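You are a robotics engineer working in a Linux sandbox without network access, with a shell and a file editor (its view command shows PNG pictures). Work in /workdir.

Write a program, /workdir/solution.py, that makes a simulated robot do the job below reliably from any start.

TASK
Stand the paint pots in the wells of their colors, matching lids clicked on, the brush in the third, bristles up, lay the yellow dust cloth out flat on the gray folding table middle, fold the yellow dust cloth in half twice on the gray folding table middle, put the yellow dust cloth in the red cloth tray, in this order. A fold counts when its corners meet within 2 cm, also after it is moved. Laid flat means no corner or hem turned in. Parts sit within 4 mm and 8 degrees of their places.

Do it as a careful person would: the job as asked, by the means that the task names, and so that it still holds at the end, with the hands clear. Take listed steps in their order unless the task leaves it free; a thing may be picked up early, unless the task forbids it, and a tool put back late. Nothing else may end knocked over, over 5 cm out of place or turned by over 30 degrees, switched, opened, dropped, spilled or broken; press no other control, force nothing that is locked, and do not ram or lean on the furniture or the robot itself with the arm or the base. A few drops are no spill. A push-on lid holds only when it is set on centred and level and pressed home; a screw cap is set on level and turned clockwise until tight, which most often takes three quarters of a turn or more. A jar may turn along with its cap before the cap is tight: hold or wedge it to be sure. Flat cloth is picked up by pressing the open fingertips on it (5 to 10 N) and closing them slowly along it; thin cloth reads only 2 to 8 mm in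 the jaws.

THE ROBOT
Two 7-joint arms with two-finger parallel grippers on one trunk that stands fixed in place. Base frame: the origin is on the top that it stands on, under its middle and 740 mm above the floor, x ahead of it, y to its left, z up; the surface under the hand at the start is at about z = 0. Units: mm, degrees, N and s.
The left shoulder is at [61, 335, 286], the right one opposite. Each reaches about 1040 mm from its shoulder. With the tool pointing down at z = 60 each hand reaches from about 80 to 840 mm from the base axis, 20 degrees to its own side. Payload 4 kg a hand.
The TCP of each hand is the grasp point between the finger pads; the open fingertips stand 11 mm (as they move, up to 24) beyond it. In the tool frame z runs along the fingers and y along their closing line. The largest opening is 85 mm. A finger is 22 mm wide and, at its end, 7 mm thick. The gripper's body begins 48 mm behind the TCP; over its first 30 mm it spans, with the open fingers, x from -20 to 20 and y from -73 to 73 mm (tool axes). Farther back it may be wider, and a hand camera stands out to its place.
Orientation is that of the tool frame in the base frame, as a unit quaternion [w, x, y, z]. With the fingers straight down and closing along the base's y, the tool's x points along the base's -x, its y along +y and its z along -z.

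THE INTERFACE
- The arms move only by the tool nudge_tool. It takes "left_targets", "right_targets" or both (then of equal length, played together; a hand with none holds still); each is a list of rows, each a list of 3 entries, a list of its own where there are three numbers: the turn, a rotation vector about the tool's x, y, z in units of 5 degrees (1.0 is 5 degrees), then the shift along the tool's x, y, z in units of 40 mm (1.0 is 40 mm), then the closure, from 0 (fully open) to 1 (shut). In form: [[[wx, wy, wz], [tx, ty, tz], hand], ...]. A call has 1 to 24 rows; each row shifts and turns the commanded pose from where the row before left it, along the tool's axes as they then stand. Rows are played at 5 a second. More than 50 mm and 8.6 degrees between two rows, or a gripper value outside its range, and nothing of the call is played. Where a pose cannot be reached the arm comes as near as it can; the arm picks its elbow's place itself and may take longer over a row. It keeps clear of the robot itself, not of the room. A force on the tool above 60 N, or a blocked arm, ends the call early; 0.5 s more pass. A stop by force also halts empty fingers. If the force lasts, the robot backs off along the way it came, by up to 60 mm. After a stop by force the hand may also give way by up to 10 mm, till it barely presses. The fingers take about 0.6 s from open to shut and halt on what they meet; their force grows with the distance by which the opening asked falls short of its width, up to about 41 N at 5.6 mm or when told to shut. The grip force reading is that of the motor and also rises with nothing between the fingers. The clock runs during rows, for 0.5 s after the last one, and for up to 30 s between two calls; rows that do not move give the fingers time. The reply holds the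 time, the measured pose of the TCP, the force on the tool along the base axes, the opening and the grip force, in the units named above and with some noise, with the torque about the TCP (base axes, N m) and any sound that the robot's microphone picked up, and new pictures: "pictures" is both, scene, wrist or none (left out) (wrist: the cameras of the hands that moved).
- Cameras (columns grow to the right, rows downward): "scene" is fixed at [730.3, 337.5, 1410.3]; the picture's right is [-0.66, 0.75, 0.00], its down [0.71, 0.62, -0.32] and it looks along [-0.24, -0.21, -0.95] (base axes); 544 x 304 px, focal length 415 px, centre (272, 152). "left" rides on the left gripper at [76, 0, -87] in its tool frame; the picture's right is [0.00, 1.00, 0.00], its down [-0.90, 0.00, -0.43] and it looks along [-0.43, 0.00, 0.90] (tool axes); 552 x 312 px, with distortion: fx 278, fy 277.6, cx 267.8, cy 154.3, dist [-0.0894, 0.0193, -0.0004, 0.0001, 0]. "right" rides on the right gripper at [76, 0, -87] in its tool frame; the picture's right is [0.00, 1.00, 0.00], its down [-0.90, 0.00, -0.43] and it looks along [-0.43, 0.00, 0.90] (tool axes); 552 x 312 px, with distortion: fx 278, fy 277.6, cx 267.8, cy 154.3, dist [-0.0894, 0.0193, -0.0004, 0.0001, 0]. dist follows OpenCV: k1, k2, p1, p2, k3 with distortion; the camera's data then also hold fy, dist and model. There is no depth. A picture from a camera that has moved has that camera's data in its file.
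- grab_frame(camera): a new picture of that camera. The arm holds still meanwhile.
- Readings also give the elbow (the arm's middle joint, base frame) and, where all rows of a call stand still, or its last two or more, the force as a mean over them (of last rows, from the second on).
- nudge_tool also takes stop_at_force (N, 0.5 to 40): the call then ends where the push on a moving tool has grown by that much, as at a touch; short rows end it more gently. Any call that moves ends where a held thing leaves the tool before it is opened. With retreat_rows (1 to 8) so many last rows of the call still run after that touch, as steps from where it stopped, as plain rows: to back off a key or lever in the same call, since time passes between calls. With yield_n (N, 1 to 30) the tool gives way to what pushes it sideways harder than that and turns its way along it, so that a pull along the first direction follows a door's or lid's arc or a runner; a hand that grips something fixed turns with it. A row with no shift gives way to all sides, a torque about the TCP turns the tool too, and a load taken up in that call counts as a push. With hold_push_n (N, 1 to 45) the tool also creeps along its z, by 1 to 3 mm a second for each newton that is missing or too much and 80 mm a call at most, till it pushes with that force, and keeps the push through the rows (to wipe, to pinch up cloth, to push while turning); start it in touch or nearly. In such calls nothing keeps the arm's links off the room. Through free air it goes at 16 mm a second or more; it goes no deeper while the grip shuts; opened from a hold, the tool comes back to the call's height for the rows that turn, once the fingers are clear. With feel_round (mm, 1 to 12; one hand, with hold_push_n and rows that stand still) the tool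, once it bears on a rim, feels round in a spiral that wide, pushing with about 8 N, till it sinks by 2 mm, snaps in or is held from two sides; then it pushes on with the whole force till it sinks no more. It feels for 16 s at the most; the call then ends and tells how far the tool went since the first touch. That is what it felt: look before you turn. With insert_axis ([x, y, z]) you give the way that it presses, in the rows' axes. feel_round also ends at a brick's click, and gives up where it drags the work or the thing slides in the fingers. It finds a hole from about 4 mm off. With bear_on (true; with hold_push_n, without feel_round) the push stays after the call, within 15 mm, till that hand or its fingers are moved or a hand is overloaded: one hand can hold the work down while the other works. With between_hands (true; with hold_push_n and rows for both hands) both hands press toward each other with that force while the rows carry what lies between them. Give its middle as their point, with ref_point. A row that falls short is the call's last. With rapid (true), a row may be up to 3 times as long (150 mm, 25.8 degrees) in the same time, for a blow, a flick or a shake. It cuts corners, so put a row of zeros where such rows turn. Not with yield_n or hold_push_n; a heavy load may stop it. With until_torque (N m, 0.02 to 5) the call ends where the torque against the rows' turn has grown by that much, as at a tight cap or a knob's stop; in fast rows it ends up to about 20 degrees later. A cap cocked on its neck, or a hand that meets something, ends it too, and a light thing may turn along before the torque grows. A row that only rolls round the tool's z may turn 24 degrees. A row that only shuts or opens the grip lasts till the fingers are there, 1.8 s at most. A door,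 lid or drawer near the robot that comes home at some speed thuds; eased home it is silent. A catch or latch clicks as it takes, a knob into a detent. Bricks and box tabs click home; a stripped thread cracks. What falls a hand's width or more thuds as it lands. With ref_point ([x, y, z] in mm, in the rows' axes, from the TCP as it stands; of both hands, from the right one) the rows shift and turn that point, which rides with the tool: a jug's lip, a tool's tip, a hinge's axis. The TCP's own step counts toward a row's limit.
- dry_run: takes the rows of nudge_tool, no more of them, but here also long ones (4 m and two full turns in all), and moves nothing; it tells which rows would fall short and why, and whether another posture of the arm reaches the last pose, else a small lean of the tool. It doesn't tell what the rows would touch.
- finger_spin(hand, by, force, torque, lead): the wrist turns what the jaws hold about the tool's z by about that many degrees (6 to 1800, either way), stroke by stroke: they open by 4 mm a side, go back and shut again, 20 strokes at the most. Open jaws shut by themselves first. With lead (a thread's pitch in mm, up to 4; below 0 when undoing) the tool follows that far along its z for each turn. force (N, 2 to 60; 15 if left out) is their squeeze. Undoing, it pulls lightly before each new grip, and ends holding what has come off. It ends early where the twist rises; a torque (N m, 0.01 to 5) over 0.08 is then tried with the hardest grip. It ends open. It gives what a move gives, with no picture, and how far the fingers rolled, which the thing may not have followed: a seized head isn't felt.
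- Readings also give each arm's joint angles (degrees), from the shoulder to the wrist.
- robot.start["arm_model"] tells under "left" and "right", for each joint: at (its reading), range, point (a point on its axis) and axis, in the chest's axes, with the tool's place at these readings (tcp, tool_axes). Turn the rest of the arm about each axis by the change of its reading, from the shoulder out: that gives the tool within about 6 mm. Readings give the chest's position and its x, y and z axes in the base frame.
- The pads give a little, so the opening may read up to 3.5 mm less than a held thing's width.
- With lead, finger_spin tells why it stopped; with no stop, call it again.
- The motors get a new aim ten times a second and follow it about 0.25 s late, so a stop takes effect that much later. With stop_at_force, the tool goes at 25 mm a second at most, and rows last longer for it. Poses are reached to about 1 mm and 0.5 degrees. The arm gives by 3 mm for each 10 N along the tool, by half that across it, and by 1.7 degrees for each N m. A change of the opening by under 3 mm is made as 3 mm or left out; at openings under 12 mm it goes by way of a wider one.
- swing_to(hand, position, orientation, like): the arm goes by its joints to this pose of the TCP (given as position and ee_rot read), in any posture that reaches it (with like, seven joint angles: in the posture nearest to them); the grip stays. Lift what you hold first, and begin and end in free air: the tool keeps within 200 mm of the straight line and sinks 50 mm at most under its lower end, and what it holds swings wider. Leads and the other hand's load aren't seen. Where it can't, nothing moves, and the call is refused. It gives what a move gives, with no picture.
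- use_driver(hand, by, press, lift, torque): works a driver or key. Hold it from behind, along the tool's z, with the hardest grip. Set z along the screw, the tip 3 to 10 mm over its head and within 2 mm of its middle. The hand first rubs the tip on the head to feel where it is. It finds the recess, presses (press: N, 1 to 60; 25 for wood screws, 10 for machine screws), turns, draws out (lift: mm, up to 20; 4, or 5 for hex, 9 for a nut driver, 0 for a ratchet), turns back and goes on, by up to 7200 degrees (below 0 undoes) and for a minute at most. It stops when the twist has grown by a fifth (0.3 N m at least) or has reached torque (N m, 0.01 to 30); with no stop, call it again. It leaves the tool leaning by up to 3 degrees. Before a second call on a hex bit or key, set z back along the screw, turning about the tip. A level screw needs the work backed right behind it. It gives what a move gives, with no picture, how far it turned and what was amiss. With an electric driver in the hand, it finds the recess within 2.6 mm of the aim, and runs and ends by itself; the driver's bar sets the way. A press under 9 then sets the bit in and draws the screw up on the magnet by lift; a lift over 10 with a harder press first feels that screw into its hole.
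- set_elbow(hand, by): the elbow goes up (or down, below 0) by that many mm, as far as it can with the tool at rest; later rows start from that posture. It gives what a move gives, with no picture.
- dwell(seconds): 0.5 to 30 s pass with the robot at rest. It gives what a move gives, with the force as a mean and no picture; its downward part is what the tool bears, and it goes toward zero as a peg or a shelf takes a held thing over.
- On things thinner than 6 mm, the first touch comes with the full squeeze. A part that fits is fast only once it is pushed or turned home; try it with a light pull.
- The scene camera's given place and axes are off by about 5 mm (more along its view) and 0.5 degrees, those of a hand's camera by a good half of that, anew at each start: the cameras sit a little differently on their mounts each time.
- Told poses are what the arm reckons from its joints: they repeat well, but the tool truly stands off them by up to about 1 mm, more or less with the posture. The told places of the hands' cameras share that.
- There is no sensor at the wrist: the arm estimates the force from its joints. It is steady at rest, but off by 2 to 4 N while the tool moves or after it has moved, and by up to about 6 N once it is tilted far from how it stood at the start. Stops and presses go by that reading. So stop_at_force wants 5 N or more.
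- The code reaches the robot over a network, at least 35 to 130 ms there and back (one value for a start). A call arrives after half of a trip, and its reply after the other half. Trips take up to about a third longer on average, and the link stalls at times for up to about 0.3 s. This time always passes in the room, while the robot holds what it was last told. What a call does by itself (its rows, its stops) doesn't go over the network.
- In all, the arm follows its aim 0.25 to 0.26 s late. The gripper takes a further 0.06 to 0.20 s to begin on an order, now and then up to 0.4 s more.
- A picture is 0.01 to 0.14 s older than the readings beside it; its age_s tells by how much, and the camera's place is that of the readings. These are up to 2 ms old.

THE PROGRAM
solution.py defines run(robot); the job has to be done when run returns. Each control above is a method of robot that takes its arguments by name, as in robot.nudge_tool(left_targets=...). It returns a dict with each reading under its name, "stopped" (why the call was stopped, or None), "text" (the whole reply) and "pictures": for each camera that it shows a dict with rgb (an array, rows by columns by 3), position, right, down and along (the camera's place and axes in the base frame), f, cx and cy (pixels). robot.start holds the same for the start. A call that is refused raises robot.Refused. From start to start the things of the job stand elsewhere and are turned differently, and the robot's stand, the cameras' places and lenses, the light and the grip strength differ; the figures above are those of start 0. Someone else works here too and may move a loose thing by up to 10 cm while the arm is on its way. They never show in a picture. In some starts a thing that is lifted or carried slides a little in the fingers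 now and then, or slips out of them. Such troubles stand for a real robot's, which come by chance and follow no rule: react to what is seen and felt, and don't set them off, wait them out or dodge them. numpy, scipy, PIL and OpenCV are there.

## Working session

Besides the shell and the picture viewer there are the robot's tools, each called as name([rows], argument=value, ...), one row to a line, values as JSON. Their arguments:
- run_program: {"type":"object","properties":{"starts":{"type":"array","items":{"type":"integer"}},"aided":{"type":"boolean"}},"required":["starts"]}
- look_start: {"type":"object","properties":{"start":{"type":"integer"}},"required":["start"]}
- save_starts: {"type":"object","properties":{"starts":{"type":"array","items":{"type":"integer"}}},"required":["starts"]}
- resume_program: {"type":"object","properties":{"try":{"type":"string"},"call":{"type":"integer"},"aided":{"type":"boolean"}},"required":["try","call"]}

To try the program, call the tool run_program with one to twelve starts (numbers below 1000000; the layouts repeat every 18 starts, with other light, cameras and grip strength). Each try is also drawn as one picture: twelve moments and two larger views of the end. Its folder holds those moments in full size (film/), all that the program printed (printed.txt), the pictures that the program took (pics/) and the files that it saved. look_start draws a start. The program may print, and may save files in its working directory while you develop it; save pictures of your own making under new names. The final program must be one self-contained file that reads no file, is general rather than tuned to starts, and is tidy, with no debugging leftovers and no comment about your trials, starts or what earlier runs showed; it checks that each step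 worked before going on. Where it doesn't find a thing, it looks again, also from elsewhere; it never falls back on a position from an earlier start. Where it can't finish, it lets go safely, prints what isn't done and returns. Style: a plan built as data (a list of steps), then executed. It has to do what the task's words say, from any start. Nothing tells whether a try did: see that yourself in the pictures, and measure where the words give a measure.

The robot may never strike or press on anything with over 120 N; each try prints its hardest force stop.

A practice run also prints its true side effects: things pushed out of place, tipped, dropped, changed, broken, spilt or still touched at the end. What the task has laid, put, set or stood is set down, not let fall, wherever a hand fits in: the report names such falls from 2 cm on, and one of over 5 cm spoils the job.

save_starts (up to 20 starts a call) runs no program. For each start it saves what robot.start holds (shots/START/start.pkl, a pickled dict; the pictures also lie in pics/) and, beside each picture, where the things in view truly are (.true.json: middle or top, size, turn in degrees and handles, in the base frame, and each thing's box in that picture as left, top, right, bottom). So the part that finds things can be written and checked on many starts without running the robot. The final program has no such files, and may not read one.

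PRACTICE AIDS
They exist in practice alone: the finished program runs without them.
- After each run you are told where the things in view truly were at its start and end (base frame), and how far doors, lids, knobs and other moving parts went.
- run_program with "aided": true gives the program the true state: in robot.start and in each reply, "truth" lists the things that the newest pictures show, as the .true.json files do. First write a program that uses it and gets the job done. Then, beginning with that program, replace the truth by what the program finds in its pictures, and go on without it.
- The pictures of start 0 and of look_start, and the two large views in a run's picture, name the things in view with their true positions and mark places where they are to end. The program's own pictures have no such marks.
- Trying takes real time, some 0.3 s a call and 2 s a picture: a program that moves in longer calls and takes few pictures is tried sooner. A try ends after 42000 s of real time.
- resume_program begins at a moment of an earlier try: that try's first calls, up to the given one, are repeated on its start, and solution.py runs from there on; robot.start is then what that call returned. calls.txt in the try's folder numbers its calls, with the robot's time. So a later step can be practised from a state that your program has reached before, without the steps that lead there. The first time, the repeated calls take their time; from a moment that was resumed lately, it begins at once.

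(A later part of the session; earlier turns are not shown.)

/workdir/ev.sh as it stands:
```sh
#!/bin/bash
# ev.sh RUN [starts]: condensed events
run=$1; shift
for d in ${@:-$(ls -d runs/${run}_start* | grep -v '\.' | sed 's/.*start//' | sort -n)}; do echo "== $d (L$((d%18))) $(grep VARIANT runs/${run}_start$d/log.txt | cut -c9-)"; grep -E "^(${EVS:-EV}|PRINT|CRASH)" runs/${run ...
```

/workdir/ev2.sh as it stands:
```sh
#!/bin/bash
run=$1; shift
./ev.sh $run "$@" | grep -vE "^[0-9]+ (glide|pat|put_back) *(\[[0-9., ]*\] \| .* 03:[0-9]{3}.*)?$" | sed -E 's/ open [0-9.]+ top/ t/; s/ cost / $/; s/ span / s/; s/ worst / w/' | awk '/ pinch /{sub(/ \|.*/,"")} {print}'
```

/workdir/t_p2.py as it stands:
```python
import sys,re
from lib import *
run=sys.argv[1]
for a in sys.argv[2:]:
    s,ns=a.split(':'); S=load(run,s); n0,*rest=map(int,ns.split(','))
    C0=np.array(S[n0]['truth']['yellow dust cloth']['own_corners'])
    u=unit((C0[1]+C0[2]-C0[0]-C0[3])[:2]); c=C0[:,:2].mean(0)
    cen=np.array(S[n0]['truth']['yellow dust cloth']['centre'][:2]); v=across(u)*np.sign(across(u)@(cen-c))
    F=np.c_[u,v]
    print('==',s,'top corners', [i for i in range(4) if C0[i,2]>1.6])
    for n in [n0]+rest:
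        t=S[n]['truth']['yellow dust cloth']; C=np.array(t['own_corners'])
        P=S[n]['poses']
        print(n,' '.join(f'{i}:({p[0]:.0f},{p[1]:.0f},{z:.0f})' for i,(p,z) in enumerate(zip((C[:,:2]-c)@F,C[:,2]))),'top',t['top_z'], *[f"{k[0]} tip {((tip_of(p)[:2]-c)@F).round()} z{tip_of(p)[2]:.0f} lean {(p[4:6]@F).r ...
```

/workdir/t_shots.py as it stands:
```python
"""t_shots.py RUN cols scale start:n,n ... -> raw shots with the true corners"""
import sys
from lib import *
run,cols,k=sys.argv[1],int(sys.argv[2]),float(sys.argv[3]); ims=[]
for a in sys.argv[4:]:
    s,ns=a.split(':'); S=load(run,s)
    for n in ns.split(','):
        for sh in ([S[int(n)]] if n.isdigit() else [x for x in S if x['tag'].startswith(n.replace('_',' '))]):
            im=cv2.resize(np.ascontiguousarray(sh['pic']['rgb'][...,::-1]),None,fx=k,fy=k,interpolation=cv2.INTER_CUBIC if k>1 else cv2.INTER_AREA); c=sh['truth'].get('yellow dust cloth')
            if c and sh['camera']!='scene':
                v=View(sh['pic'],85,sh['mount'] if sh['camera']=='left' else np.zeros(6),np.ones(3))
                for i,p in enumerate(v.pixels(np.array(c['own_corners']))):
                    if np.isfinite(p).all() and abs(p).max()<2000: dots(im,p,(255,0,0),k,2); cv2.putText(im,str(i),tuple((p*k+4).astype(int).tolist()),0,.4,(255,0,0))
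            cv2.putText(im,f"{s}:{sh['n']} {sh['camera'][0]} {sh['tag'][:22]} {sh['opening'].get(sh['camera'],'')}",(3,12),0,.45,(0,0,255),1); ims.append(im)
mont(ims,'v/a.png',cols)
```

run_program(starts=[36,39,40,41,42,43,44,47,49,51,52,46], aided=true)

```text
start 36: the program ran to its end; ended at 344 s after 187 calls; force stops 0; side effects: none; picture: runs/023_start36/film.png
truly, at the start (base frame, mm): cream paint pot middle [584.0, 293.0, 25.0], turned 178.0 degrees; green paint pot middle [469.0, 229.0, 25.0], turned 10.0 degrees; stubby touch-up brush middle [456.0, 111.0, 46.0], turned -176.0 degrees; cream pot lid middle [551.0, 454.0, 7.0], turned -146.0 degrees; green pot lid middle [432.0, 329.0, 7.0], turned -97.0 degrees; yellow dust cloth middle [228.0, 26.0, 18.0], its own corners [[260.0, 78.0, 1.0], [122.0, 89.0, 7.0], [182.0, -81.0, 1.0], [369.0, -51.0, 1.0]], 33% lying open; gray folding table middle top [200.0, 100.0, 0.0], turned 180.0 degrees; red cloth tray inside top [512.0, -107.0, 4.0], turned -164.0 degrees; red cloth tray middle [512.0, -107.0, 15.0], turned -164.0 degrees; pot holder middle [600.0, 134.0, 11.0], turned 180.0 degrees
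truly, at the end (base frame, mm): cream paint pot middle [584.0, 293.0, 25.0], turned 178.0 degrees; green paint pot middle [469.0, 229.0, 25.0], turned 10.0 degrees; stubby touch-up brush middle [456.0, 111.0, 46.0], turned -176.0 degrees; cream pot lid middle [551.0, 454.0, 7.0], turned -146.0 degrees; green pot lid middle [432.0, 329.0, 7.0], turned -97.0 degrees; yellow dust cloth middle [213.0, 70.0, 2.0], its own corners [[172.0, 226.0, 2.0], [103.0, -39.0, 2.0], [103.0, -45.0, 1.0], [172.0, 225.0, 1.0]], 52% lying open; gray folding table middle top [200.0, 100.0, 0.0], turned 180.0 degrees; red cloth tray inside top [512.0, -107.0, 4.0], turned -164.0 degrees; red cloth tray middle [512.0, -107.0, 15.0], turned -164.0 degrees; pot holder middle [600.0, 134.0, 11.0], turned 180.0 degrees
truly, parts that move: glue gun trigger slides from 0 (shut) to 12 (open) mm: -0 at the start, -0 to -0 on the way, -0 at the end
CAP

start 39: the program ran to its end; ended at 342 s after 188 calls; force stops 0; side effects: none; picture: runs/023_start39/film.png
truly, at the start (base frame, mm): cream paint pot middle [507.0, 161.0, 25.0], turned -177.0 degrees; green paint pot middle [485.0, 370.0, 25.0], turned 168.0 degrees; stubby touch-up brush middle [471.0, 43.0, 46.0], turned 165.0 degrees; cream pot lid middle [535.0, 293.0, 7.0], turned 157.0 degrees; green pot lid middle [651.0, 368.0, 7.0], turned 125.0 degrees; yellow dust cloth middle [299.0, -15.0, 22.0], its own corners [[340.0, 35.0, 1.0], [207.0, 53.0, 1.0], [223.0, -98.0, 2.0], [419.0, -72.0, 36.0]], 32% lying open; red cloth tray inside top [528.0, -96.0, 4.0], turned 177.0 degrees; red cloth tray middle [528.0, -96.0, 15.0], turned 177.0 degrees; pot holder middle [650.0, 84.0, 11.0], turned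 180.0 degrees
truly, at the end (base frame, mm): cream paint pot middle [507.0, 161.0, 25.0], turned -177.0 degrees; green paint pot middle [485.0, 370.0, 25.0], turned 168.0 degrees; stubby touch-up brush middle [471.0, 43.0, 46.0], turned 165.0 degrees; cream pot lid middle [535.0, 293.0, 7.0], turned 157.0 degrees; green pot lid middle [651.0, 368.0, 7.0], turned 125.0 degrees; yellow dust cloth middle [265.0, 43.0, 6.0], its own corners [[173.0, 82.0, 2.0], [180.0, 64.0, 2.0], [177.0, 99.0, 1.0], [182.0, 105.0, 1.0]], 26% lying open; gray folding table middle top [250.0, 50.0, 0.0], turned 180.0 degrees; red cloth tray inside top [528.0, -96.0, 4.0], turned 177.0 degrees; red cloth tray middle [528.0, -96.0, 15.0], turned 177.0 degrees; pot holder middle [650.0, 84.0, 11.0], turned 180.0 degrees
CAP

start 40: the program ran to its end; ended at 341 s after 175 calls; force stops 0; side effects: touch cloth is still touched; picture: runs/023_start40/film.png
truly, at the start (base frame, mm): cream paint pot middle [623.0, 383.0, 25.0], turned 22.0 degrees; green paint pot middle [291.0, 362.0, 25.0], turned -105.0 degrees; stubby touch-up brush middle [427.0, 136.0, 46.0], turned 159.0 degrees; cream pot lid middle [462.0, 297.0, 7.0], turned -90.0 degrees; green pot lid middle [458.0, 447.0, 7.0], turned 153.0 degrees; yellow dust cloth middle [247.0, 175.0, 22.0], its own corners [[306.0, 220.0, 1.0], [190.0, 243.0, 1.0], [138.0, 98.0, 2.0], [353.0, 108.0, 1.0]], 31% lying open; gray folding table middle top [200.0, 150.0, 0.0], turned 180.0 degrees; red cloth tray inside top [605.0, 20.0, 4.0], turned 180.0 degrees; red cloth tray middle [605.0, 20.0, 15.0], turned 180.0 degrees; pot holder middle [600.0, 184.0, 11.0], turned 180.0 degrees
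truly, at the end (base frame, mm): cream paint pot middle [623.0, 383.0, 25.0], turned 22.0 degrees; green paint pot middle [291.0, 362.0, 25.0], turned -105.0 degrees; stubby touch-up brush middle [427.0, 136.0, 46.0], turned 159.0 degrees; cream pot lid middle [462.0, 297.0, 7.0], turned -90.0 degrees; green pot lid middle [458.0, 447.0, 7.0], turned 153.0 degrees; yellow dust cloth middle [183.0, 200.0, 203.0], its own corners [[298.0, 283.0, 322.0], [63.0, 139.0, 313.0], [66.0, 142.0, 54.0], [288.0, 276.0, 39.0]], 9% lying open; gray folding table middle top [200.0, 150.0, 0.0], turned 180.0 degrees; red cloth tray inside top [605.0, 20.0, 4.0], turned 180.0 degrees
lay the cloth out flat: the way is barred: stopped in row 17 (left hand): the arm was blocked (forearm on the robot's body); the commanded pose is now the measured one
CAP

start 41: the program ran to its end; ended at 341 s after 193 calls; force stops 0; side effects: none; picture: runs/023_start41/film.png
truly, at the start (base frame, mm): cream paint pot middle [645.0, 364.0, 25.0], turned 3.0 degrees; green paint pot middle [636.0, 174.0, 25.0], turned -71.0 degrees; stubby touch-up brush middle [504.0, 130.0, 46.0], turned -176.0 degrees; cream pot lid middle [628.0, 258.0, 7.0], turned -178.0 degrees; green pot lid middle [415.0, 322.0, 7.0], turned 129.0 degrees; yellow dust cloth middle [239.0, -48.0, 25.0], its own corners [[271.0, 24.0, 1.0], [135.0, -8.0, 1.0], [191.0, -119.0, 2.0], [361.0, -88.0, 1.0]], 26% lying open; gray folding table middle top [250.0, 50.0, 0.0], turned -180.0 degrees; red cloth tray inside top [621.0, -118.0, 4.0], turned -156.0 degrees; red cloth tray middle [621.0, -118.0, 15.0], turned -156.0 degrees; pot holder middle [650.0, 84.0, 11.0], turned -180.0 degrees
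truly, at the end (base frame, mm): cream paint pot middle [645.0, 364.0, 25.0], turned 3.0 degrees; green paint pot middle [636.0, 174.0, 25.0], turned -71.0 degrees; stubby touch-up brush middle [504.0, 130.0, 46.0], turned -176.0 degrees; cream pot lid middle [628.0, 258.0, 7.0], turned -178.0 degrees; green pot lid middle [415.0, 322.0, 7.0], turned 129.0 degrees; yellow dust cloth middle [242.0, 52.0, 5.0], its own corners [[168.0, 122.0, 1.0], [157.0, 107.0, 6.0], [146.0, 99.0, 4.0], [166.0, 116.0, 2.0]], 28% lying open; gray folding table middle top [250.0, 50.0, 0.0], turned -180.0 degrees; red cloth tray inside top [621.0, -118.0, 4.0], turned -156.0 degrees; shop rag middle [524.0, -602.0, 143.0], its own corners [[421.0, -535.0, 143.0], [427.0, -673.0, 143.0], [623.0, -665.0, 143.0], [617.0, -528.0, 145.0]], 100% lying open; red cloth tray middle [621.0, -118.0, 15.0], turned -156.0 degrees; hot glue gun middle [334.0, -724.0, 162.0], turned 90.0 degrees; folded orange t-shirt middle [-236.0, 38.0, 29.0], turned -179.0 degrees; folded orange t-shirt middle [-243.0, 20.0, 9.0], turned 179.0 degrees
CAP

start 42: the program ran to its end; ended at 342 s after 178 calls; force stops 0; side effects: none; picture: runs/023_start42/film.png
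truly, at the start (base frame, mm): cream paint pot middle [600.0, 293.0, 25.0], turned -132.0 degrees; green paint pot middle [470.0, 296.0, 25.0], turned -156.0 degrees; stubby touch-up brush middle [472.0, 199.0, 46.0], turned 178.0 degrees; cream pot lid middle [378.0, 454.0, 7.0], turned -75.0 degrees; green pot lid middle [579.0, 429.0, 7.0], turned 68.0 degrees; yellow dust cloth middle [236.0, 91.0, 21.0], its own corners [[252.0, 144.0, 1.0], [121.0, 141.0, 23.0], [195.0, -2.0, 9.0], [375.0, 55.0, 3.0]], 28% lying open; red cloth tray inside top [567.0, -36.0, 4.0], turned 168.0 degrees; red cloth tray middle [567.0, -36.0, 15.0], turned 168.0 degrees; pot holder middle [600.0, 184.0, 11.0], turned 180.0 degrees
truly, at the end (base frame, mm): cream paint pot middle [600.0, 293.0, 25.0], turned -132.0 degrees; green paint pot middle [470.0, 296.0, 25.0], turned -156.0 degrees; stubby touch-up brush middle [472.0, 199.0, 46.0], turned 178.0 degrees; cream pot lid middle [378.0, 454.0, 7.0], turned -75.0 degrees; green pot lid middle [579.0, 429.0, 7.0], turned 68.0 degrees; yellow dust cloth middle [253.0, 91.0, 2.0], its own corners [[172.0, 228.0, 2.0], [175.0, -43.0, 2.0], [177.0, -47.0, 1.0], [174.0, 230.0, 1.0]], 50% lying open; gray folding table middle top [200.0, 150.0, 0.0], turned 180.0 degrees; red cloth tray inside top [567.0, -36.0, 4.0], turned 168.0 degrees; red cloth tray middle [567.0, -36.0, 15.0], turned 168.0 degrees; pot holder middle [600.0, 184.0, 11.0], turned 180.0 degrees
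truly, parts that move: glue gun trigger slides from 0 (shut) to 12 (open) mm: -0 at the start, -0 to -0 on the way, -0 at the end
CAP

start 43: the program ran to its end; ended at 341 s after 160 calls; force stops 0; side effects: touch cloth is still touched; picture: runs/023_start43/film.png
truly, at the start (base frame, mm): cream paint pot middle [652.0, 415.0, 25.0], turned 2.0 degrees; green paint pot middle [452.0, 270.0, 25.0], turned -179.0 degrees; stubby touch-up brush middle [436.0, 136.0, 46.0], turned 163.0 degrees; cream pot lid middle [413.0, 355.0, 7.0], turned 25.0 degrees; green pot lid middle [469.0, 432.0, 7.0], turned -2.0 degrees; yellow dust cloth middle [262.0, 143.0, 20.0], its own corners [[302.0, 202.0, 1.0], [159.0, 209.0, 1.0], [229.0, 52.0, 12.0], [378.0, 88.0, 1.0]], 29% lying open; gray folding table middle top [200.0, 150.0, 0.0], turned 180.0 degrees; red cloth tray inside top [565.0, -28.0, 4.0], turned -157.0 degrees; red cloth tray middle [565.0, -28.0, 15.0], turned -157.0 degrees; pot holder middle [600.0, 184.0, 11.0], turned 180.0 degrees
truly, at the end (base frame, mm): cream paint pot middle [652.0, 415.0, 25.0], turned 2.0 degrees; green paint pot middle [452.0, 270.0, 25.0], turned -179.0 degrees; stubby touch-up brush middle [436.0, 136.0, 46.0], turned 163.0 degrees; cream pot lid middle [413.0, 355.0, 7.0], turned 25.0 degrees; green pot lid middle [469.0, 432.0, 7.0], turned -2.0 degrees; yellow dust cloth middle [168.0, 129.0, 246.0], its own corners [[53.0, 159.0, 331.0], [77.0, 168.0, 170.0], [307.0, 131.0, 110.0], [286.0, 170.0, 331.0]], 19% lying open; gray folding table middle top [200.0, 150.0, 0.0], turned 180.0 degrees; red cloth tray inside top [565.0, -28.0, 4.0], turned -157.0 degrees
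truly, parts that move: glue gun trigger slides from 0 (shut) to 12 (open) mm: -0 at the start, -0 to -0 on the way, -0 at the end
lay the cloth out flat: the way is barred: stopped in row 1 (left hand): the arm was blocked (hand on something outside); the commanded pose is now the measured one
CAP

start 44: the program ran to its end; ended at 341 s after 171 calls; force stops 0; side effects: none; picture: runs/023_start44/film.png
truly, at the start (base frame, mm): cream paint pot middle [602.0, 406.0, 25.0], turned 44.0 degrees; green paint pot middle [686.0, 264.0, 25.0], turned -42.0 degrees; stubby touch-up brush middle [436.0, 147.0, 46.0], turned -157.0 degrees; cream pot lid middle [448.0, 277.0, 7.0], turned 145.0 degrees; green pot lid middle [472.0, 361.0, 7.0], turned 161.0 degrees; yellow dust cloth middle [192.0, 86.0, 21.0], its own corners [[229.0, 115.0, 1.0], [79.0, 139.0, 3.0], [118.0, 7.0, 2.0], [324.0, 45.0, 1.0]], 28% lying open; red cloth tray inside top [541.0, -72.0, 4.0], turned -170.0 degrees; red cloth tray middle [541.0, -72.0, 15.0], turned -170.0 degrees; pot holder middle [600.0, 134.0, 11.0], turned -180.0 degrees
truly, at the end (base frame, mm): cream paint pot middle [602.0, 406.0, 25.0], turned 44.0 degrees; green paint pot middle [686.0, 264.0, 25.0], turned -42.0 degrees; stubby touch-up brush middle [436.0, 147.0, 46.0], turned -157.0 degrees; cream pot lid middle [448.0, 277.0, 7.0], turned 145.0 degrees; green pot lid middle [472.0, 361.0, 7.0], turned 161.0 degrees; yellow dust cloth middle [242.0, 78.0, 2.0], its own corners [[381.0, 156.0, 2.0], [107.0, 157.0, 1.0], [104.0, 152.0, 1.0], [379.0, 153.0, 1.0]], 51% lying open; gray folding table middle top [200.0, 100.0, 0.0], turned -180.0 degrees; red cloth tray inside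 top [541.0, -72.0, 4.0], turned -170.0 degrees; shop rag middle [474.0, -552.0, 143.0], its own corners [[371.0, -485.0, 143.0], [377.0, -623.0, 143.0], [573.0, -615.0, 143.0], [567.0, -478.0, 145.0]], 100% lying open; glue gun trigger middle [267.0, -644.0, 162.0], slid to -0.0 (shut 0.0, open 12.0); hot glue gun middle [284.0, -674.0, 162.0], turned 90.0 degrees; red cloth tray middle [541.0, -72.0, 15.0], turned -170.0 degrees; glue gun cord middle [414.0, -754.0, 161.0]; pot holder middle [600.0, 134.0, 11.0], turned -180.0 degrees
truly, parts that move: glue gun trigger slides from 0 (shut) to 12 (open) mm: -0 at the start, -0 to -0 on the way, -0 at the end
CAP

start 47: the program ran to its end; ended at 340 s after 169 calls; force stops 1, the hardest at 72 N; side effects: none; picture: runs/023_start47/film.png
truly, at the start (base frame, mm): cream paint pot middle [648.0, 468.0, 25.0], turned 75.0 degrees; green paint pot middle [521.0, 474.0, 25.0], turned -144.0 degrees; stubby touch-up brush middle [526.0, 271.0, 46.0], turned -156.0 degrees; cream pot lid middle [650.0, 353.0, 7.0], turned -156.0 degrees; green pot lid middle [435.0, 459.0, 7.0], turned -165.0 degrees; yellow dust cloth middle [290.0, 200.0, 21.0], its own corners [[340.0, 246.0, 1.0], [241.0, 299.0, 1.0], [182.0, 134.0, 1.0], [395.0, 114.0, 1.0]], 33% lying open; gray folding table middle top [250.0, 150.0, 0.0], turned 180.0 degrees; red cloth tray inside top [530.0, -6.0, 4.0], turned 164.0 degrees; red cloth tray middle [530.0, -6.0, 15.0], turned 164.0 degrees
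truly, at the end (base frame, mm): cream paint pot middle [648.0, 468.0, 25.0], turned 75.0 degrees; green paint pot middle [521.0, 474.0, 25.0], turned -144.0 degrees; stubby touch-up brush middle [526.0, 271.0, 46.0], turned -156.0 degrees; cream pot lid middle [650.0, 353.0, 7.0], turned -156.0 degrees; green pot lid middle [435.0, 459.0, 7.0], turned -165.0 degrees; yellow dust cloth middle [246.0, 154.0, 2.0], its own corners [[248.0, 309.0, 3.0], [107.0, 75.0, 4.0], [110.0, 75.0, 1.0], [249.0, 314.0, 1.0]], 52% lying open; gray folding table middle top [250.0, 150.0, 0.0], turned 180.0 degrees; red cloth tray inside top [530.0, -6.0, 4.0], turned 164.0 degrees; red cloth tray middle [530.0, -6.0, 15.0], turned 164.0 degrees; pot holder middle [650.0, 184.0, 11.0], turned 180.0 degrees
CAP

start 49: the program ran to its end; ended at 340 s after 183 calls; force stops 0; side effects: touch cloth is still touched; picture: runs/023_start49/film.png
truly, at the start (base frame, mm): cream paint pot middle [728.0, 247.0, 25.0], turned 1.0 degrees; green paint pot middle [496.0, 302.0, 25.0], turned 179.0 degrees; stubby touch-up brush middle [500.0, 67.0, 46.0], turned -161.0 degrees; cream pot lid middle [622.0, 193.0, 7.0], turned 5.0 degrees; green pot lid middle [481.0, 141.0, 7.0], turned 95.0 degrees; yellow dust cloth middle [178.0, 42.0, 18.0], its own corners [[233.0, 102.0, 1.0], [106.0, 147.0, 1.0], [87.0, -17.0, 2.0], [304.0, -47.0, 1.0]], 35% lying open; gray folding table middle top [250.0, 50.0, 0.0], turned 180.0 degrees; red cloth tray inside top [561.0, -166.0, 4.0], turned 172.0 degrees; red cloth tray middle [561.0, -166.0, 15.0], turned 172.0 degrees; pot holder middle [650.0, 84.0, 11.0], turned 180.0 degrees
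truly, at the end (base frame, mm): cream paint pot middle [728.0, 247.0, 25.0], turned 1.0 degrees; green paint pot middle [496.0, 302.0, 25.0], turned 179.0 degrees; stubby touch-up brush middle [500.0, 67.0, 46.0], turned -161.0 degrees; cream pot lid middle [622.0, 193.0, 7.0], turned 5.0 degrees; green pot lid middle [481.0, 141.0, 7.0], turned 95.0 degrees; yellow dust cloth middle [271.0, 57.0, 2.0], its own corners [[411.0, 136.0, 13.0], [136.0, 139.0, 4.0], [130.0, 137.0, 1.0], [393.0, 114.0, 10.0]], 51% lying open; gray folding table middle top [250.0, 50.0, 0.0], turned 180.0 degrees; red cloth tray inside top [561.0, -166.0, 4.0], turned 172.0 degrees; shop rag middle [523.0, -602.0, 143.0], its own corners [[420.0, -535.0, 143.0], [426.0, -673.0, 143.0], [623.0, -665.0, 143.0], [617.0, -528.0, 145.0]], 100% lying open; red cloth tray middle [561.0, -166.0, 15.0], turned 172.0 degrees; pot holder middle [650.0, 84.0, 11.0], turned 180.0 degrees; hot glue gun middle [334.0, -724.0, 162.0], turned 90.0 degrees
truly, parts that move: glue gun trigger slides from 0 (shut) to 12 (open) mm: -0 at the start, -0 to -0 on the way, -0 at the end
CAP

start 51: the program ran to its end; ended at 342 s after 142 calls; force stops 0; side effects: touch cloth is still touched; picture: runs/023_start51/film.png
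truly, at the start (base frame, mm): cream paint pot middle [265.0, 386.0, 25.0], turned -178.0 degrees; green paint pot middle [432.0, 110.0, 25.0], turned 92.0 degrees; stubby touch-up brush middle [453.0, 203.0, 46.0], turned -151.0 degrees; cream pot lid middle [550.0, 287.0, 7.0], turned 173.0 degrees; green pot lid middle [470.0, 501.0, 7.0], turned -127.0 degrees; yellow dust cloth middle [174.0, 125.0, 24.0], its own corners [[189.0, 202.0, 1.0], [76.0, 198.0, 15.0], [125.0, 39.0, 14.0], [312.0, 70.0, 1.0]], 29% lying open; gray folding table middle top [200.0, 150.0, 0.0], turned 180.0 degrees; red cloth tray inside top [489.0, -58.0, 4.0], turned -167.0 degrees; red cloth tray middle [489.0, -58.0, 15.0], turned -167.0 degrees; pot holder middle [600.0, 184.0, 11.0], turned 180.0 degrees
truly, at the end (base frame, mm): cream paint pot middle [264.0, 384.0, 25.0], turned -179.0 degrees; green paint pot middle [432.0, 110.0, 25.0], turned 92.0 degrees; stubby touch-up brush middle [453.0, 203.0, 46.0], turned -151.0 degrees; cream pot lid middle [550.0, 287.0, 7.0], turned 173.0 degrees; green pot lid middle [470.0, 501.0, 7.0], turned -127.0 degrees; yellow dust cloth middle [292.0, 238.0, 6.0], its own corners [[468.0, 369.0, 1.0], [231.0, 415.0, 29.0], [113.0, 116.0, 1.0], [382.0, 40.0, 1.0]], 96% lying open; gray folding table middle top [200.0, 150.0, 0.0], turned 180.0 degrees; red cloth tray inside top [489.0, -58.0, 4.0], turned -167.0 degrees; red cloth tray middle [489.0, -58.0, 15.0], turned -167.0 degrees; pot holder middle [600.0, 184.0, 11.0], turned 180.0 degrees
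truly, parts that move: glue gun trigger slides from 0 (shut) to 12 (open) mm: -0 at the start, -0 to -0 on the way, -0 at the end
CAP

start 52: the program ran to its end; ended at 340 s after 177 calls; force stops 0; side effects: none; picture: runs/023_start52/film.png
truly, at the start (base frame, mm): cream paint pot middle [508.0, 444.0, 25.0], turned -137.0 degrees; green paint pot middle [653.0, 360.0, 25.0], turned -140.0 degrees; stubby touch-up brush middle [448.0, 133.0, 46.0], turned -179.0 degrees; cream pot lid middle [628.0, 248.0, 7.0], turned -55.0 degrees; green pot lid middle [432.0, 301.0, 7.0], turned -27.0 degrees; yellow dust cloth middle [199.0, 114.0, 21.0], its own corners [[241.0, 183.0, 1.0], [92.0, 144.0, 1.0], [144.0, 35.0, 2.0], [263.0, 131.0, 10.0]], 30% lying open; red cloth tray inside top [479.0, -101.0, 4.0], turned 164.0 degrees; red cloth tray middle [479.0, -101.0, 15.0], turned 164.0 degrees; pot holder middle [600.0, 134.0, 11.0], turned 180.0 degrees
truly, at the end (base frame, mm): cream paint pot middle [508.0, 444.0, 25.0], turned -137.0 degrees; green paint pot middle [653.0, 360.0, 25.0], turned -140.0 degrees; stubby touch-up brush middle [448.0, 133.0, 46.0], turned -178.0 degrees; cream pot lid middle [628.0, 248.0, 7.0], turned -55.0 degrees; green pot lid middle [432.0, 301.0, 7.0], turned -27.0 degrees; yellow dust cloth middle [232.0, 134.0, 1.0], its own corners [[250.0, -84.0, 1.0], [444.0, 108.0, 1.0], [211.0, 352.0, 1.0], [34.0, 162.0, 14.0]], 100% lying open; gray folding table middle top [200.0, 100.0, 0.0], turned 180.0 degrees; red cloth tray inside top [479.0, -101.0, 4.0], turned 164.0 degrees; pot holder middle [600.0, 134.0, 11.0], turned 180.0 degrees; shop rag middle [473.0, -552.0, 143.0], its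 own corners [[370.0, -485.0, 143.0], [376.0, -623.0, 143.0], [573.0, -615.0, 143.0], [567.0, -478.0, 145.0]], 100% lying open; red cloth tray middle [479.0, -101.0, 15.0], turned 164.0 degrees; glue gun trigger middle [267.0, -644.0, 162.0], slid to -0.0 (shut 0.0, open 12.0); hot glue gun middle [284.0, -674.0, 162.0], turned 90.0 degrees
truly, parts that move: glue gun trigger slides from 0 (shut) to 12 (open) mm: -0 at the start, -0 to -0 on the way, -0 at the end
CAP

start 46: the program ran to its end; ended at 334 s after 188 calls; force stops 0; side effects: touch lid0 on the floor; picture: runs/023_start46/film.png
truly, at the start (base frame, mm): cream paint pot middle [742.0, 256.0, 25.0], turned 121.0 degrees; green paint pot middle [640.0, 369.0, 25.0], turned 179.0 degrees; stubby touch-up brush middle [531.0, 38.0, 46.0], turned 158.0 degrees; cream pot lid middle [381.0, 368.0, 7.0], turned -70.0 degrees; green pot lid middle [498.0, 163.0, 7.0], turned -157.0 degrees; yellow dust cloth middle [259.0, 56.0, 22.0], its own corners [[262.0, 132.0, 1.0], [138.0, 107.0, 14.0], [199.0, -33.0, 1.0], [410.0, 22.0, 1.0]], 32% lying open; red cloth tray inside top [580.0, -134.0, 4.0], turned -176.0 degrees; red cloth tray middle [580.0, -134.0, 15.0], turned -176.0 degrees; pot holder middle [650.0, 134.0, 11.0], turned 180.0 degrees
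truly, at the end (base frame, mm): cream paint pot middle [742.0, 256.0, 25.0], turned 121.0 degrees; green paint pot middle [640.0, 369.0, 25.0], turned 179.0 degrees; stubby touch-up brush middle [531.0, 38.0, 46.0], turned 158.0 degrees; yellow dust cloth middle [572.0, -133.0, 10.0], its own corners [[492.0, -77.0, 8.0], [492.0, -102.0, 5.0], [492.0, -68.0, 5.0], [492.0, -67.0, 7.0]], 27% lying open; gray folding table middle top [250.0, 100.0, 0.0], turned 180.0 degrees; red cloth tray inside top [580.0, -134.0, 4.0], turned -176.0 degrees; red cloth tray middle [580.0, -134.0, 15.0], turned -176.0 degrees; shop rag middle [523.0, -552.0, 143.0], its own corners [[420.0, -485.0, 143.0], [426.0, -623.0, 143.0], [623.0, -615.0, 143.0], [617.0, -478.0, 145.0]], 100% lying open; pot holder middle [650.0, 134.0, 11.0], turned 180.0 degrees; glue gun trigger middle [317.0, -644.0, 162.0], slid to -0.0 (shut 0.0, open 12.0); hot glue gun middle [334.0, -674.0, 162.0], turned 90.0 degrees
truly, parts that move: glue gun trigger slides from 0 (shut) to 12 (open) mm: -0 at the start, -0 to -0 on the way, -0 at the end
all done
```

```bash
cd /workdir; ./ev2.sh 023 36 39 40 41 42 43 | sed 's/, /,/g' | cut -c1-150
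```

```text
== 36 (L0) (85,16,16)
46 see [202,184,213,106] w32 | n8 t 61 z [1,7,1,1] 03:169 12:180 01:139 23:189 02:177 13:284
66 pinch [3.1 2.9] rl o40 2@24 3@34 s243 $4 at [230 100] c-45
taut 253 -0.4
89 glide [0.0,2.9] | n11 t 47 z [1,1,4,17] 01:36
105 see [320,151,322,124] w67 | n13 t 46 z [1,1,2,1] 01:36
128 pinch [2.9 1.6] rl o40 3@34 2@38 s191 $8 at [230  70] c90
146 see [290,143,328,139] w38 | n16 t 42 z [1,1,4,1] 01:40
166 pinch [2.9 1.9] rl o40 3@35 2@55 s191 $8 at [230  70] c90
taut 191 7.6
195 see [214,246,299,212] w78 | n20 t 39 z [1,1,9,1] 03:242 12:173 01:84 23:216 02:131 13:324
216 pinch [3.1 2.9] rl o40 2@31 3@35 s243 $5 at [230 100] c-45
taut 251 3.0
254 see [335,278,334,269] w4 | n25 t 6 z [1,1,5,1] 03:335 12:335 01:274 23:279
273 pinch [2.4 2.4] rl o46  s243 $2 at [220  70] c-15
281 glide [2.4,2.4] | n28 t 31 z [2,2,1,1] 03:1 12:6
294 see [278,170,274,169] w5 | n29 t 16 z [2,2,1,1] 03:1 12:6
333 see [278,170,275,166] w4 | n30 t 9 z [2,2,1,1] 03:1 12:6
CAP
== 39 (L3) (85,23,16)
43 see [224,162,250,186] w85 | n8 t 71 z [1,1,2,36] 03:138 12:152 01:134 23:201 02:177 13:249
75 pinch [2.5 2.5] rl o40 2@34 3@63 s161 $6 at [230  80] c-45
taut 161 9.0
110 see [326,271,331,223] w9 | n12 t 33 z [1,1,1,1] 03:327 12:328 01:223 23:261
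129 pinch [2.8 2.8] rl o40 2@34 3@32 s243 $5 at [230 110] c-45
taut 259 4.5
165 see [333,279,333,269] w4 | n17 t 6 z [1,1,1,1] 03:335 12:331 01:271 23:278
194 pinch [2.5 2.8] rl o46  s244 $2 at [250  50] c-30
201 glide [2.5,2.8] | n20 t 30 z [3,2,1,1] 03:3 12:7
211 see [276,171,275,168] w5 | n21 t 13 z [3,2,1,1] 03:3 12:7
251 see [276,167,276,166] w3 | n22 t 7 z [2,2,1,1] 03:2 12:6
277 gather [6.5 2.8] lr o85 $1 at [250  20] c-75 | n28 t 58 z [2,3,1,1] 03:2 12:12
294 see [256,162,252,165] w13 | n29 t 25 z [2,3,1,1] 03:2 12:9
330 gather [4.8 4. ] lr o85 $2 at [270  50] c-75 | n35 t 68 z [2,3,1,1] 03:5 12:17
337 glide [4.8,4.0] | n36 t 54 z [2,1,1,3] SPREAD 42 T[0,1] OB,IT,OT-IB [[35,-6],[-5,7],[16,-9]]
CAP
== 40 (L4) (54,16,16)
45 see [234,147,149,180] w53 | n8 t 66 z [1,1,2,1] 03:121 12:154 01:118 23:215 02:208 13:212
71 pinch [2.7 2.7] lr o40 2@34 3@64 s151 $14 at [270  60] c-60
taut 171 0.8
PRINT lay the cloth out flat: the way is barred: stopped in row 17 (left hand): the arm was blocked (forearm on the robot's body); the commanded pose 
131 see [314,226,233,170] w26 | n12 t 48 z [1,1,1,1] 03:148 12:272 01:168 23:227 02:220 13:312
151 pinch [2.4 3.5] lr o40 1@33 2@26 s243 $8 at [230 120] c120
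taut 263 0.7
191 see [287,268,271,258] w13 | n16 t 36 z [1,2,13,1] 03:303 12:267 01:176 23:243 02:285 13:409
213 pinch [2.7 4.9] lr o40 1@34 2@16 s243 $5 at [230 120] c120
taut 263 1.8
251 see [294,249,340,262] w7 | n20 t 26 z [1,2,4,1] 03:337 12:277 01:264 23:238
276 pinch [2.7 2.4] rl o40 3@33 0@34 s304 $8 at [250  90] c30
taut 304 2.9
314 see [326,273,333,270] w10 | n25 t 19 z [1,2,1,1] 03:329 12:307 01:276 23:267
337 pinch [2.4 2.7] lr o40 0@35 1@35 s243 $4 at [230 120] c120
CAP
== 41 (L5) (85,16,16)
48 see [184,134,226,91] w46 | n8 t 73 z [1,1,2,1] 03:144 12:124 01:140 23:173 02:164 13:240
73 pinch [3.1 2.4] rl o40 2@35 3@33 s186 $2 at [252  50] c-60
taut 186 14.4
108 see [308,229,320,166] w22 | n12 t 39 z [1,1,1,1] 03:328 12:222 01:180 23:221 02:379 13:275
127 pinch [2.8 2.8] rl o40 3@39 0@35 s294 $2 at [272  50] c30
taut 302 3.4
160 see [328,248,331,275] w8 | n16 t 19 z [1,2,1,1] 03:326 12:329 01:273 23:244
185 pinch [2.8 2.4] lr o40 0@36 1@35 s243 $1 at [272  50] c105
taut 251 2.8
218 see [331,267,336,276] w6 | n21 t 9 z [1,1,1,1] 03:334 12:335 01:278 23:269
237 pinch [2.4 2.4] lr o46  s242 $1 at [292  50] c-90
244 glide [2.4,2.4] | n24 t 30 z [3,3,1,1] 03:8 12:5
257 see [279,169,275,166] w2 | n26 t 13 z [3,3,1,1] 03:8 12:5
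297 see [279,166,276,166] w2 | n27 t 7 z [2,3,1,1] 03:6 12:4
320 gather [4.5 3.8] lr o85 $0 at [252  50] c15 | n33 t 56 z [3,2,1,1] 03:5 12:9
326 glide [3.8,3.5] | n34 t 44 z [1,2,4,6] SPREAD 33 T[0,1] OB,IT,OT-IB [[3,-5],[-24,12],[-11,6]]
CAP
== 42 (L6) (85,23,16)
47 see [242,139,232,153] w73 | n8 t 68 z [1,23,9,3] 03:152 12:162 01:133 23:189 02:157 13:269
73 pinch [2.3 2.8] rl o40 2@31 3@32 s243 $5 at [230  90] c-45
taut 243 6.8
110 see [320,274,333,270] w18 | n13 t 15 z [1,1,1,1] 03:335 12:291 01:263 23:274
132 pinch [2.3 2.8] rl o40 2@32 3@34 s243 $4 at [230  90] c-45
taut 255 3.6
170 see [326,276,334,270] w5 | n18 t 6 z [1,1,1,1] 03:337 12:326 01:272 23:277
193 pinch [2.8 2.8] rl o40 2@32 3@35 s243 $4 at [230  90] c-45
taut 259 5.3
248 see [331,277,333,268] w4 | n23 t 7 z [1,1,1,1] 03:335 12:331 01:270 23:276
273 pinch [2.3 2.3] rl o46  s242 $3 at [260  90] c0
281 glide [2.3,2.3] | n26 t 30 z [2,2,1,1] 03:2 12:5
293 see [274,171,277,168] w4 | n27 t 14 z [2,2,1,1] 03:2 12:4
334 see [275,167,275,165] w4 | n28 t 5 z [2,2,1,1] 03:3 12:5
CAP
== 43 (L7) (54,16,16)
45 see [229,135,210,99] w19 | n8 t 69 z [1,1,12,1] 03:137 12:172 01:143 23:154 02:167 13:250
79 pinch [3.6 2.8] lr o40 2@7 3@35 s173 $6 at [270 122] c-90
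left the tool hang<glide<g
taut 193 0.5
PRINT lay the cloth out flat: the way is barred: stopped in row 1 (left hand): the arm was blocked (hand on something outside); the commanded pose is 
128 see [366,100,246,147] w63 | n14 t 49 z [1,1,1,1] 03:187 12:174 01:113 23:115 02:283 13:100
149 pinch [4.8 3.2] rl o40 2@17 3@23 s191 $11 at [210  92] c-60
taut 207 0.8
187 see [252,104,265,102] w30 | n18 t 42 z [1,1,1,16] 03:150 12:211 01:70 23:120 02:264 13:93
224 pinch [3.2] r o40 0@33 s0 $1 at [260 122] c90
237 glide [3.2] | n20 t 50 z [17,1,30,1] 13:28
256 see [255,120,389,105] w21 | n21 t 44 z [9,1,34,1] 13:35
277 pinch [4.1 2. ] lr o40 3@56 2@26 s191 $9 at [270 122] c-90
taut 191 18.7
307 see [216,178,214,219] w17 | n25 t 45 z [2,4,1,11] 03:173 12:155 01:143 23:195 02:274 13:180
335 pinch [2.4 3.2] lr o40 3@29 0@65 s191 $7 at [230  92] c105
CAP
```

```bash
cd /workdir; ./ev2.sh 023 44 46 47 49 51 52 | sed 's/, /,/g' | cut -c1-150; python3 t_p3.py 023 | sed 's/\. / /g; s/\.\]/]/g; s/  */ /g'
```

```text
== 44 (L8) (85,16,16)
43 see [252,142,243,199] w121 | n8 t 62 z [1,3,2,1] 03:118 12:138 01:152 23:209 02:155 13:262
64 pinch [2.9 3.2] rl o40 2@34 3@33 s243 $5 at [250 100] c-45
taut 257 1.0
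107 see [114,300,372,160] w46 | n13 t 41 z [1,1,18,1] 03:328 12:140 01:134 23:226 02:249 13:305
165 pinch [2.9 2.9] lr o40 0@35 1@24 s243 $5 at [230 100] c105
taut 259 3.3
211 see [301,275,323,268] w11 | n18 t 17 z [1,1,2,1] 03:310 12:264 01:263 23:275
255 pinch [2.9 2.3] rl o40 3@34 0@35 s304 $5 at [230 100] c30
taut 304 3.5
293 see [330,272,332,272] w6 | n23 t 8 z [1,1,1,1] 03:330 12:331 01:272 23:272
319 pinch [2.3 2.3] lr o46  s242 $3 at [240  70] c-90
326 glide [2.3,2.3] | n26 t 33 z [2,1,1,1] 03:4 12:6
CAP
== 46 (L10) (54,16,16)
46 see [285,162,239,201] w117 | n8 t 70 z [1,14,1,1] 03:184 12:153 01:127 23:218 02:177 13:285
72 pinch [2.9 2.4] rl o40 2@32 3@32 s243 $1 at [250 100] c-45
taut 247 3.7
115 see [334,275,332,268] w4 | n13 t 6 z [1,1,1,1] 03:336 12:331 01:269 23:274
140 pinch [2.4 2.4] rl o46  s242 $1 at [270  70] c-15
148 glide [2.4,2.4] | n16 t 30 z [2,3,1,1] 03:3 12:4
159 see [275,170,274,169] w5 | n17 t 13 z [2,3,1,1] 03:4 12:4
200 see [276,167,275,165] w4 | n18 t 5 z [2,3,1,1] 03:4 12:4
228 gather [5.3 3.6] lr o54 $1 at [270 100] c-75 | n24 t 42 z [2,2,1,1] 03:2 12:17
236 glide [4.8,3.6] | n25 t 35 z [1,1,2,4] SPREAD 30 T[0,1] OB,IT,OT-IB [[28,-5],[-2,-1],[4,-5]]
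251 see [171,143,167,143] w3 | n27 t 20 z [1,1,2,4] SPREAD 31 T[0,1] OB,IT,OT-IB [[28,-7],[-2,-1],[5,-5]]
left the tool drag<g<slide_to_edge
273 drag  
278 see [168,140,173,142] w4 | n29 t 18 z [1,0,1,3] SPREAD 30 T[0,1]
288 drag  
293 see [167,141,174,141] w4 | n30 t 18 z [1,-3,-1,2] SPREAD 30 T[0,1]
stow [70.3]  | n31 t 18 z [1,-3,-1,2] SPREAD 30 T[0,1]
stow [3.6]  | n32 t 18 z [6,11,14,14] SPREAD 29 T[0,1]
stow [3.1]  | n33 t 255 z [253,18,251,255] 03:8 23:4 02:7
stow [3.1]  | n34 t 38 z [5,34,38,36] SPREAD 44 T[0,1]
stow [32.4]  | n35 t 38 z [5,31,38,36] SPREAD 44 T[0,1]
stow [32.4]  | n36 t 27 z [5,5,7,8] SPREAD 35 T[0,1]
332 see [165,151,160,142] w5 | n38 t 27 z [5,5,7,8] SPREAD 35 T[0,1]
PRINT all done
== 47 (L11) (85,23,16)
47 see [236,172,170,173] w44 | n8 t 61 z [1,1,1,1] 03:143 12:175 01:112 23:214 02:194 13:241
69 pinch [2.  2.8] rl o40 2@33 3@34 s243 $6 at [270 180] c-30
taut 243 6.2
102 see [326,274,297,272] w7 | n12 t 16 z [1,1,4,1] 03:289 12:321 01:274 23:268
124 pinch [2.  2.8] lr o40 0@34 1@33 s243 $11 at [250  90] c90
taut 243 5.4
159 see [336,277,314,268] w8 | n17 t 15 z [1,1,6,1] 03:308 12:336 01:275 23:270
181 pinch [2.8 2.8] lr o40 2@33 3@33 s243 $6 at [290 120] c-105
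taut 259 3.0
215 see [333,277,333,272] w5 | n22 t 8 z [1,1,2,1] 03:331 12:335 01:274 23:278
260 pinch [2.5 2.5] rl o46  s245 $5 at [250 150] c-30
268 glide [2.5,2.5] | n25 t 31 z [3,4,1,1] 03:5 12:4
285 see [277,170,274,170] w4 | n26 t 14 z [3,4,1,1] 03:5 12:5
328 see [277,167,274,166] w4 | n27 t 9 z [3,4,1,1] 03:5 12:4
CAP
== 49 (L13) (54,16,16)
45 see [213,185,213,139] w33 | n8 t 53 z [1,1,2,1] 03:165 12:165 01:135 23:219 02:188 13:277
62 pinch [1.9 4.5] rl o40 3@34 0@46 s243 $4 at [250 -10] c60
taut 222 3.4
96 see [255,223,246,128] w22 | n12 t 39 z [1,5,3,3] 03:210 12:193 01:179 23:185 02:275 13:267
118 pinch [2.9 4.5] rl o40 2@34 3@35 s243 $2 at [250  80] c-45
taut 243 9.6
left the tool glide<g<spread
151 see [334,286,188,282] w35 | n17 t 31 z [5,4,4,1] 03:271 12:330 01:267 23:179 02:430 13:284
177 pinch [2.9 2.9] rl o40 0@35 1@32 s243 $7 at [250 -10] c60
taut 251 3.9
212 see [318,272,324,274] w5 | n22 t 13 z [1,2,3,1] 03:328 12:328 01:272 23:269
235 pinch [2.9 2.9] rl o40 0@34 1@33 s243 $9 at [290 -10] c45
taut 259 3.0
274 see [333,270,334,273] w5 | n27 t 10 z [1,3,3,1] 03:332 12:337 01:278 23:269
298 pinch [2.4 2.4] lr o46  s241 $1 at [270  50] c-90
306 glide [2.4,2.4] | n30 t 30 z [10,4,1,10] 03:29 12:6
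320 see [270,169,281,165] w5 | n32 t 13 z [9,4,1,10] 03:28 12:7
CAP
== 51 (L15) (85,16,16)
46 see [227,151,233,112] w55 | n8 t 73 z [1,15,14,1] 03:180 12:166 01:114 23:190 02:176 13:269
93 pinch [3.8 2.4] rl o40 2@32 3@33 s243 $23 at [290 240] c-120
taut 259 3.1
138 see [325,277,332,267] w45 | n12 t 75 z [1,75,1,1] 03:329 12:300 01:247 23:272
162 pinch [2.8 2.4] rl o40 2@33 3@34 s243 $18 at [290 240] c-105
taut 263 1.6
202 see [331,286,333,241] w10 | n16 t 63 z [1,32,1,1] 03:337 12:325 01:246 23:278
225 pinch [2.8 2.4] rl o40 2@35 3@34 s243 $20 at [290 240] c-105
taut 259 3.5
263 see [334,285,335,241] w12 | n20 t 64 z [1,29,1,1] 03:334 12:325 01:241 23:277
320 pinch [2.4 2.4] rl o40 3@33 0@34 s304 $17 at [290 240] c-15
taut 316 3.5
CAP
== 52 (L16) (85,23,16)
42 see [246,183,178,146] w78 | n8 t 63 z [1,1,2,10] 03:57
63 pinch [2.8 0. ] rl o40 2@33 3@21 s243 $8 at [230 130] c-45
80 see [274,179,194,170] w83 | n11 t 60 z [2,1,5,2] 03:74 12:122 01:150 23:158 02:186 13:176
100 pinch [2.8 2.4] rl o40 2@34 3@21 s243 $8 at [230 130] c-45
taut 263 4.4
146 see [334,278,329,269] w12 | n16 t 15 z [1,1,1,15] 03:323 12:331 01:269 23:257
178 pinch [2.8 2.4] rl o40 1@33 2@33 s304 $10 at [250 130] c-30
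taut 316 4.1
211 see [329,272,336,262] w15 | n21 t 15 z [1,1,1,15] 03:323 12:332 01:276 23:250
256 pinch [2.8 2.4] rl o40 1@33 2@35 s304 $6 at [230 130] c30
taut 320 3.9
293 see [333,268,332,270] w16 | n25 t 15 z [1,1,1,15] 03:325 12:328 01:274 23:255
312 pinch [2.4 2.4] rl o40 0@33 1@34 s243 $9 at [230 130] c-45
taut 255 3.1
CAP
023 39 28 6.5 2.8 lr o85 top [0, 1] w 200 207 tip-top [ 5 -14] tip-low [ 2 -15] lean [ 0 -0] mv [ 8 -19] [ 7 -13]
023 39 35 4.8 4 lr o85 top [0, 1] w 158 168 tip-top [ 2 -19] tip-low [ -4 -20] lean [-0 -0] mv [-3 -5] [-8 0]
023 41 33 4.5 3.8 lr o85 top [0, 1] w 211 208 tip-top [ 3 -17] tip-low [ -2 -15] lean [ 0 -0] mv [23 1] [18 5]
023 46 24 5.3 3.6 lr o54 top [0, 1] w 238 244 tip-top [ 3 -13] tip-low [ 1 -13] lean [0 0] mv [ 7 -23] [ 7 -10]
```

```bash
cd /workdir; sed -i "s/ if S\[i\]\['tag'\].startswith.*/ if 'seed' not in S[i]['tag'] and 'gather' not in S[i]['tag'] and 'pinch' not in S[i]['tag'])/" t_p3.py; python3 t_p3.py 023 | sed 's/\. / /g; s/\.\]/]/g; s/  */ /g'; python3 t_p2.py 023 39:22,23,25,27 41:27,28,30,32 46:18,19,21,23; python3 t_shots.py 023 3 0.9 39:23,25,27 41:28,30,32 46:19,21,23
```

```text
023 39 28 6.5 2.8 lr o85 top [0, 1] w 272 279 tip-top [ 3 -22] tip-low [ 1 -21] lean [ 0 -0] mv [ 43 -55] [ 43 -49]
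023 39 35 4.8 4 lr o85 top [0, 1] w 245 255 tip-top [ 4 -22] tip-low [ 0 -23] lean [-0 -0] mv [ 44 -45] [ 41 -37]
023 41 33 4.5 3.8 lr o85 top [0, 1] w 278 273 tip-top [ -1 -18] tip-low [ -3 -14] lean [ 0 -0] mv [ 53 -36] [ 50 -28]
023 46 24 5.3 3.6 lr o54 top [0, 1] w 271 277 tip-top [ 2 -15] tip-low [ 2 -14] lean [0 0] mv [ 24 -39] [ 25 -25]
== 39 top corners [0, 1]
22 0:(-137,-1,2) 1:(135,-1,2) 2:(141,1,1) 3:(-138,1,1) top 7.0
23 0:(-136,18,3) 1:(132,30,3) 2:(137,32,1) 3:(-137,19,1) top 28.0 l tip [ 2. 22.] z15 lean [-0.  0.] o85.2 r tip [ -2. 148.] z2 lean [-1. -4.] o23.2
25 0:(-101,1,3) 1:(98,14,3) 2:(104,13,1) 3:(-102,1,1) top 35.0 l tip [ 3. 23.] z2 lean [-0.  0.] o24.0 r tip [ -2. 148.] z2 lean [-1. -4.] o23.2
27 0:(-94,-1,2) 1:(80,-1,3) 2:(92,-2,1) 3:(-95,1,1) top 58.0 l tip [ 2. 22.] z25 lean [0. 0.] o6.5 r tip [  4. 147.] z21 lean [-0. -4.] o2.8
== 41 top corners [0, 1]
27 0:(-140,-2,2) 1:(138,-2,3) 2:(138,2,1) 3:(-135,2,1) top 7.0
28 0:(-139,15,2) 1:(137,16,2) 2:(137,19,1) 3:(-134,17,1) top 30.0 l tip [-2. 15.] z16 lean [ 0. -0.] o85.0 r tip [ -3. 146.] z3 lean [ 0. -4.] o24.5
30 0:(-110,-2,2) 1:(101,-1,2) 2:(105,-0,1) 3:(-103,1,1) top 34.0 l tip [-5. 17.] z3 lean [-0.  0.] o24.5 r tip [ -3. 146.] z3 lean [ 0. -4.] o24.5
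32 0:(-87,-12,3) 1:(102,5,2) 2:(110,9,1) 3:(-85,-8,1) top 56.0 l tip [-2. 16.] z24 lean [0. 0.] o4.5 r tip [ -2. 148.] z23 lean [-0. -4.] o3.8
== 46 top corners [0, 1]
18 0:(-136,-1,2) 1:(136,0,3) 2:(139,-0,1) 3:(-139,1,1) top 5.0
19 0:(-136,8,2) 1:(135,13,3) 2:(140,13,1) 3:(-139,9,1) top 19.0 l tip [ 2. 14.] z16 lean [ 0. -0.] o55.2 r tip [ -0. 149.] z2 lean [-0. -4.] o24.7
21 0:(-119,-3,2) 1:(119,5,3) 2:(123,3,1) 3:(-120,-1,1) top 21.0 l tip [ 3. 15.] z3 lean [-0.  0.] o24.5 r tip [ -0. 149.] z2 lean [-0. -4.] o24.7
23 0:(-112,-4,2) 1:(96,-4,2) 2:(114,-3,1) 3:(-114,-3,1) top 42.0 l tip [ 2. 14.] z25 lean [ 0. -0.] o5.3 r tip [  2. 147.] z20 lean [ 0. -4.] o3.6
```

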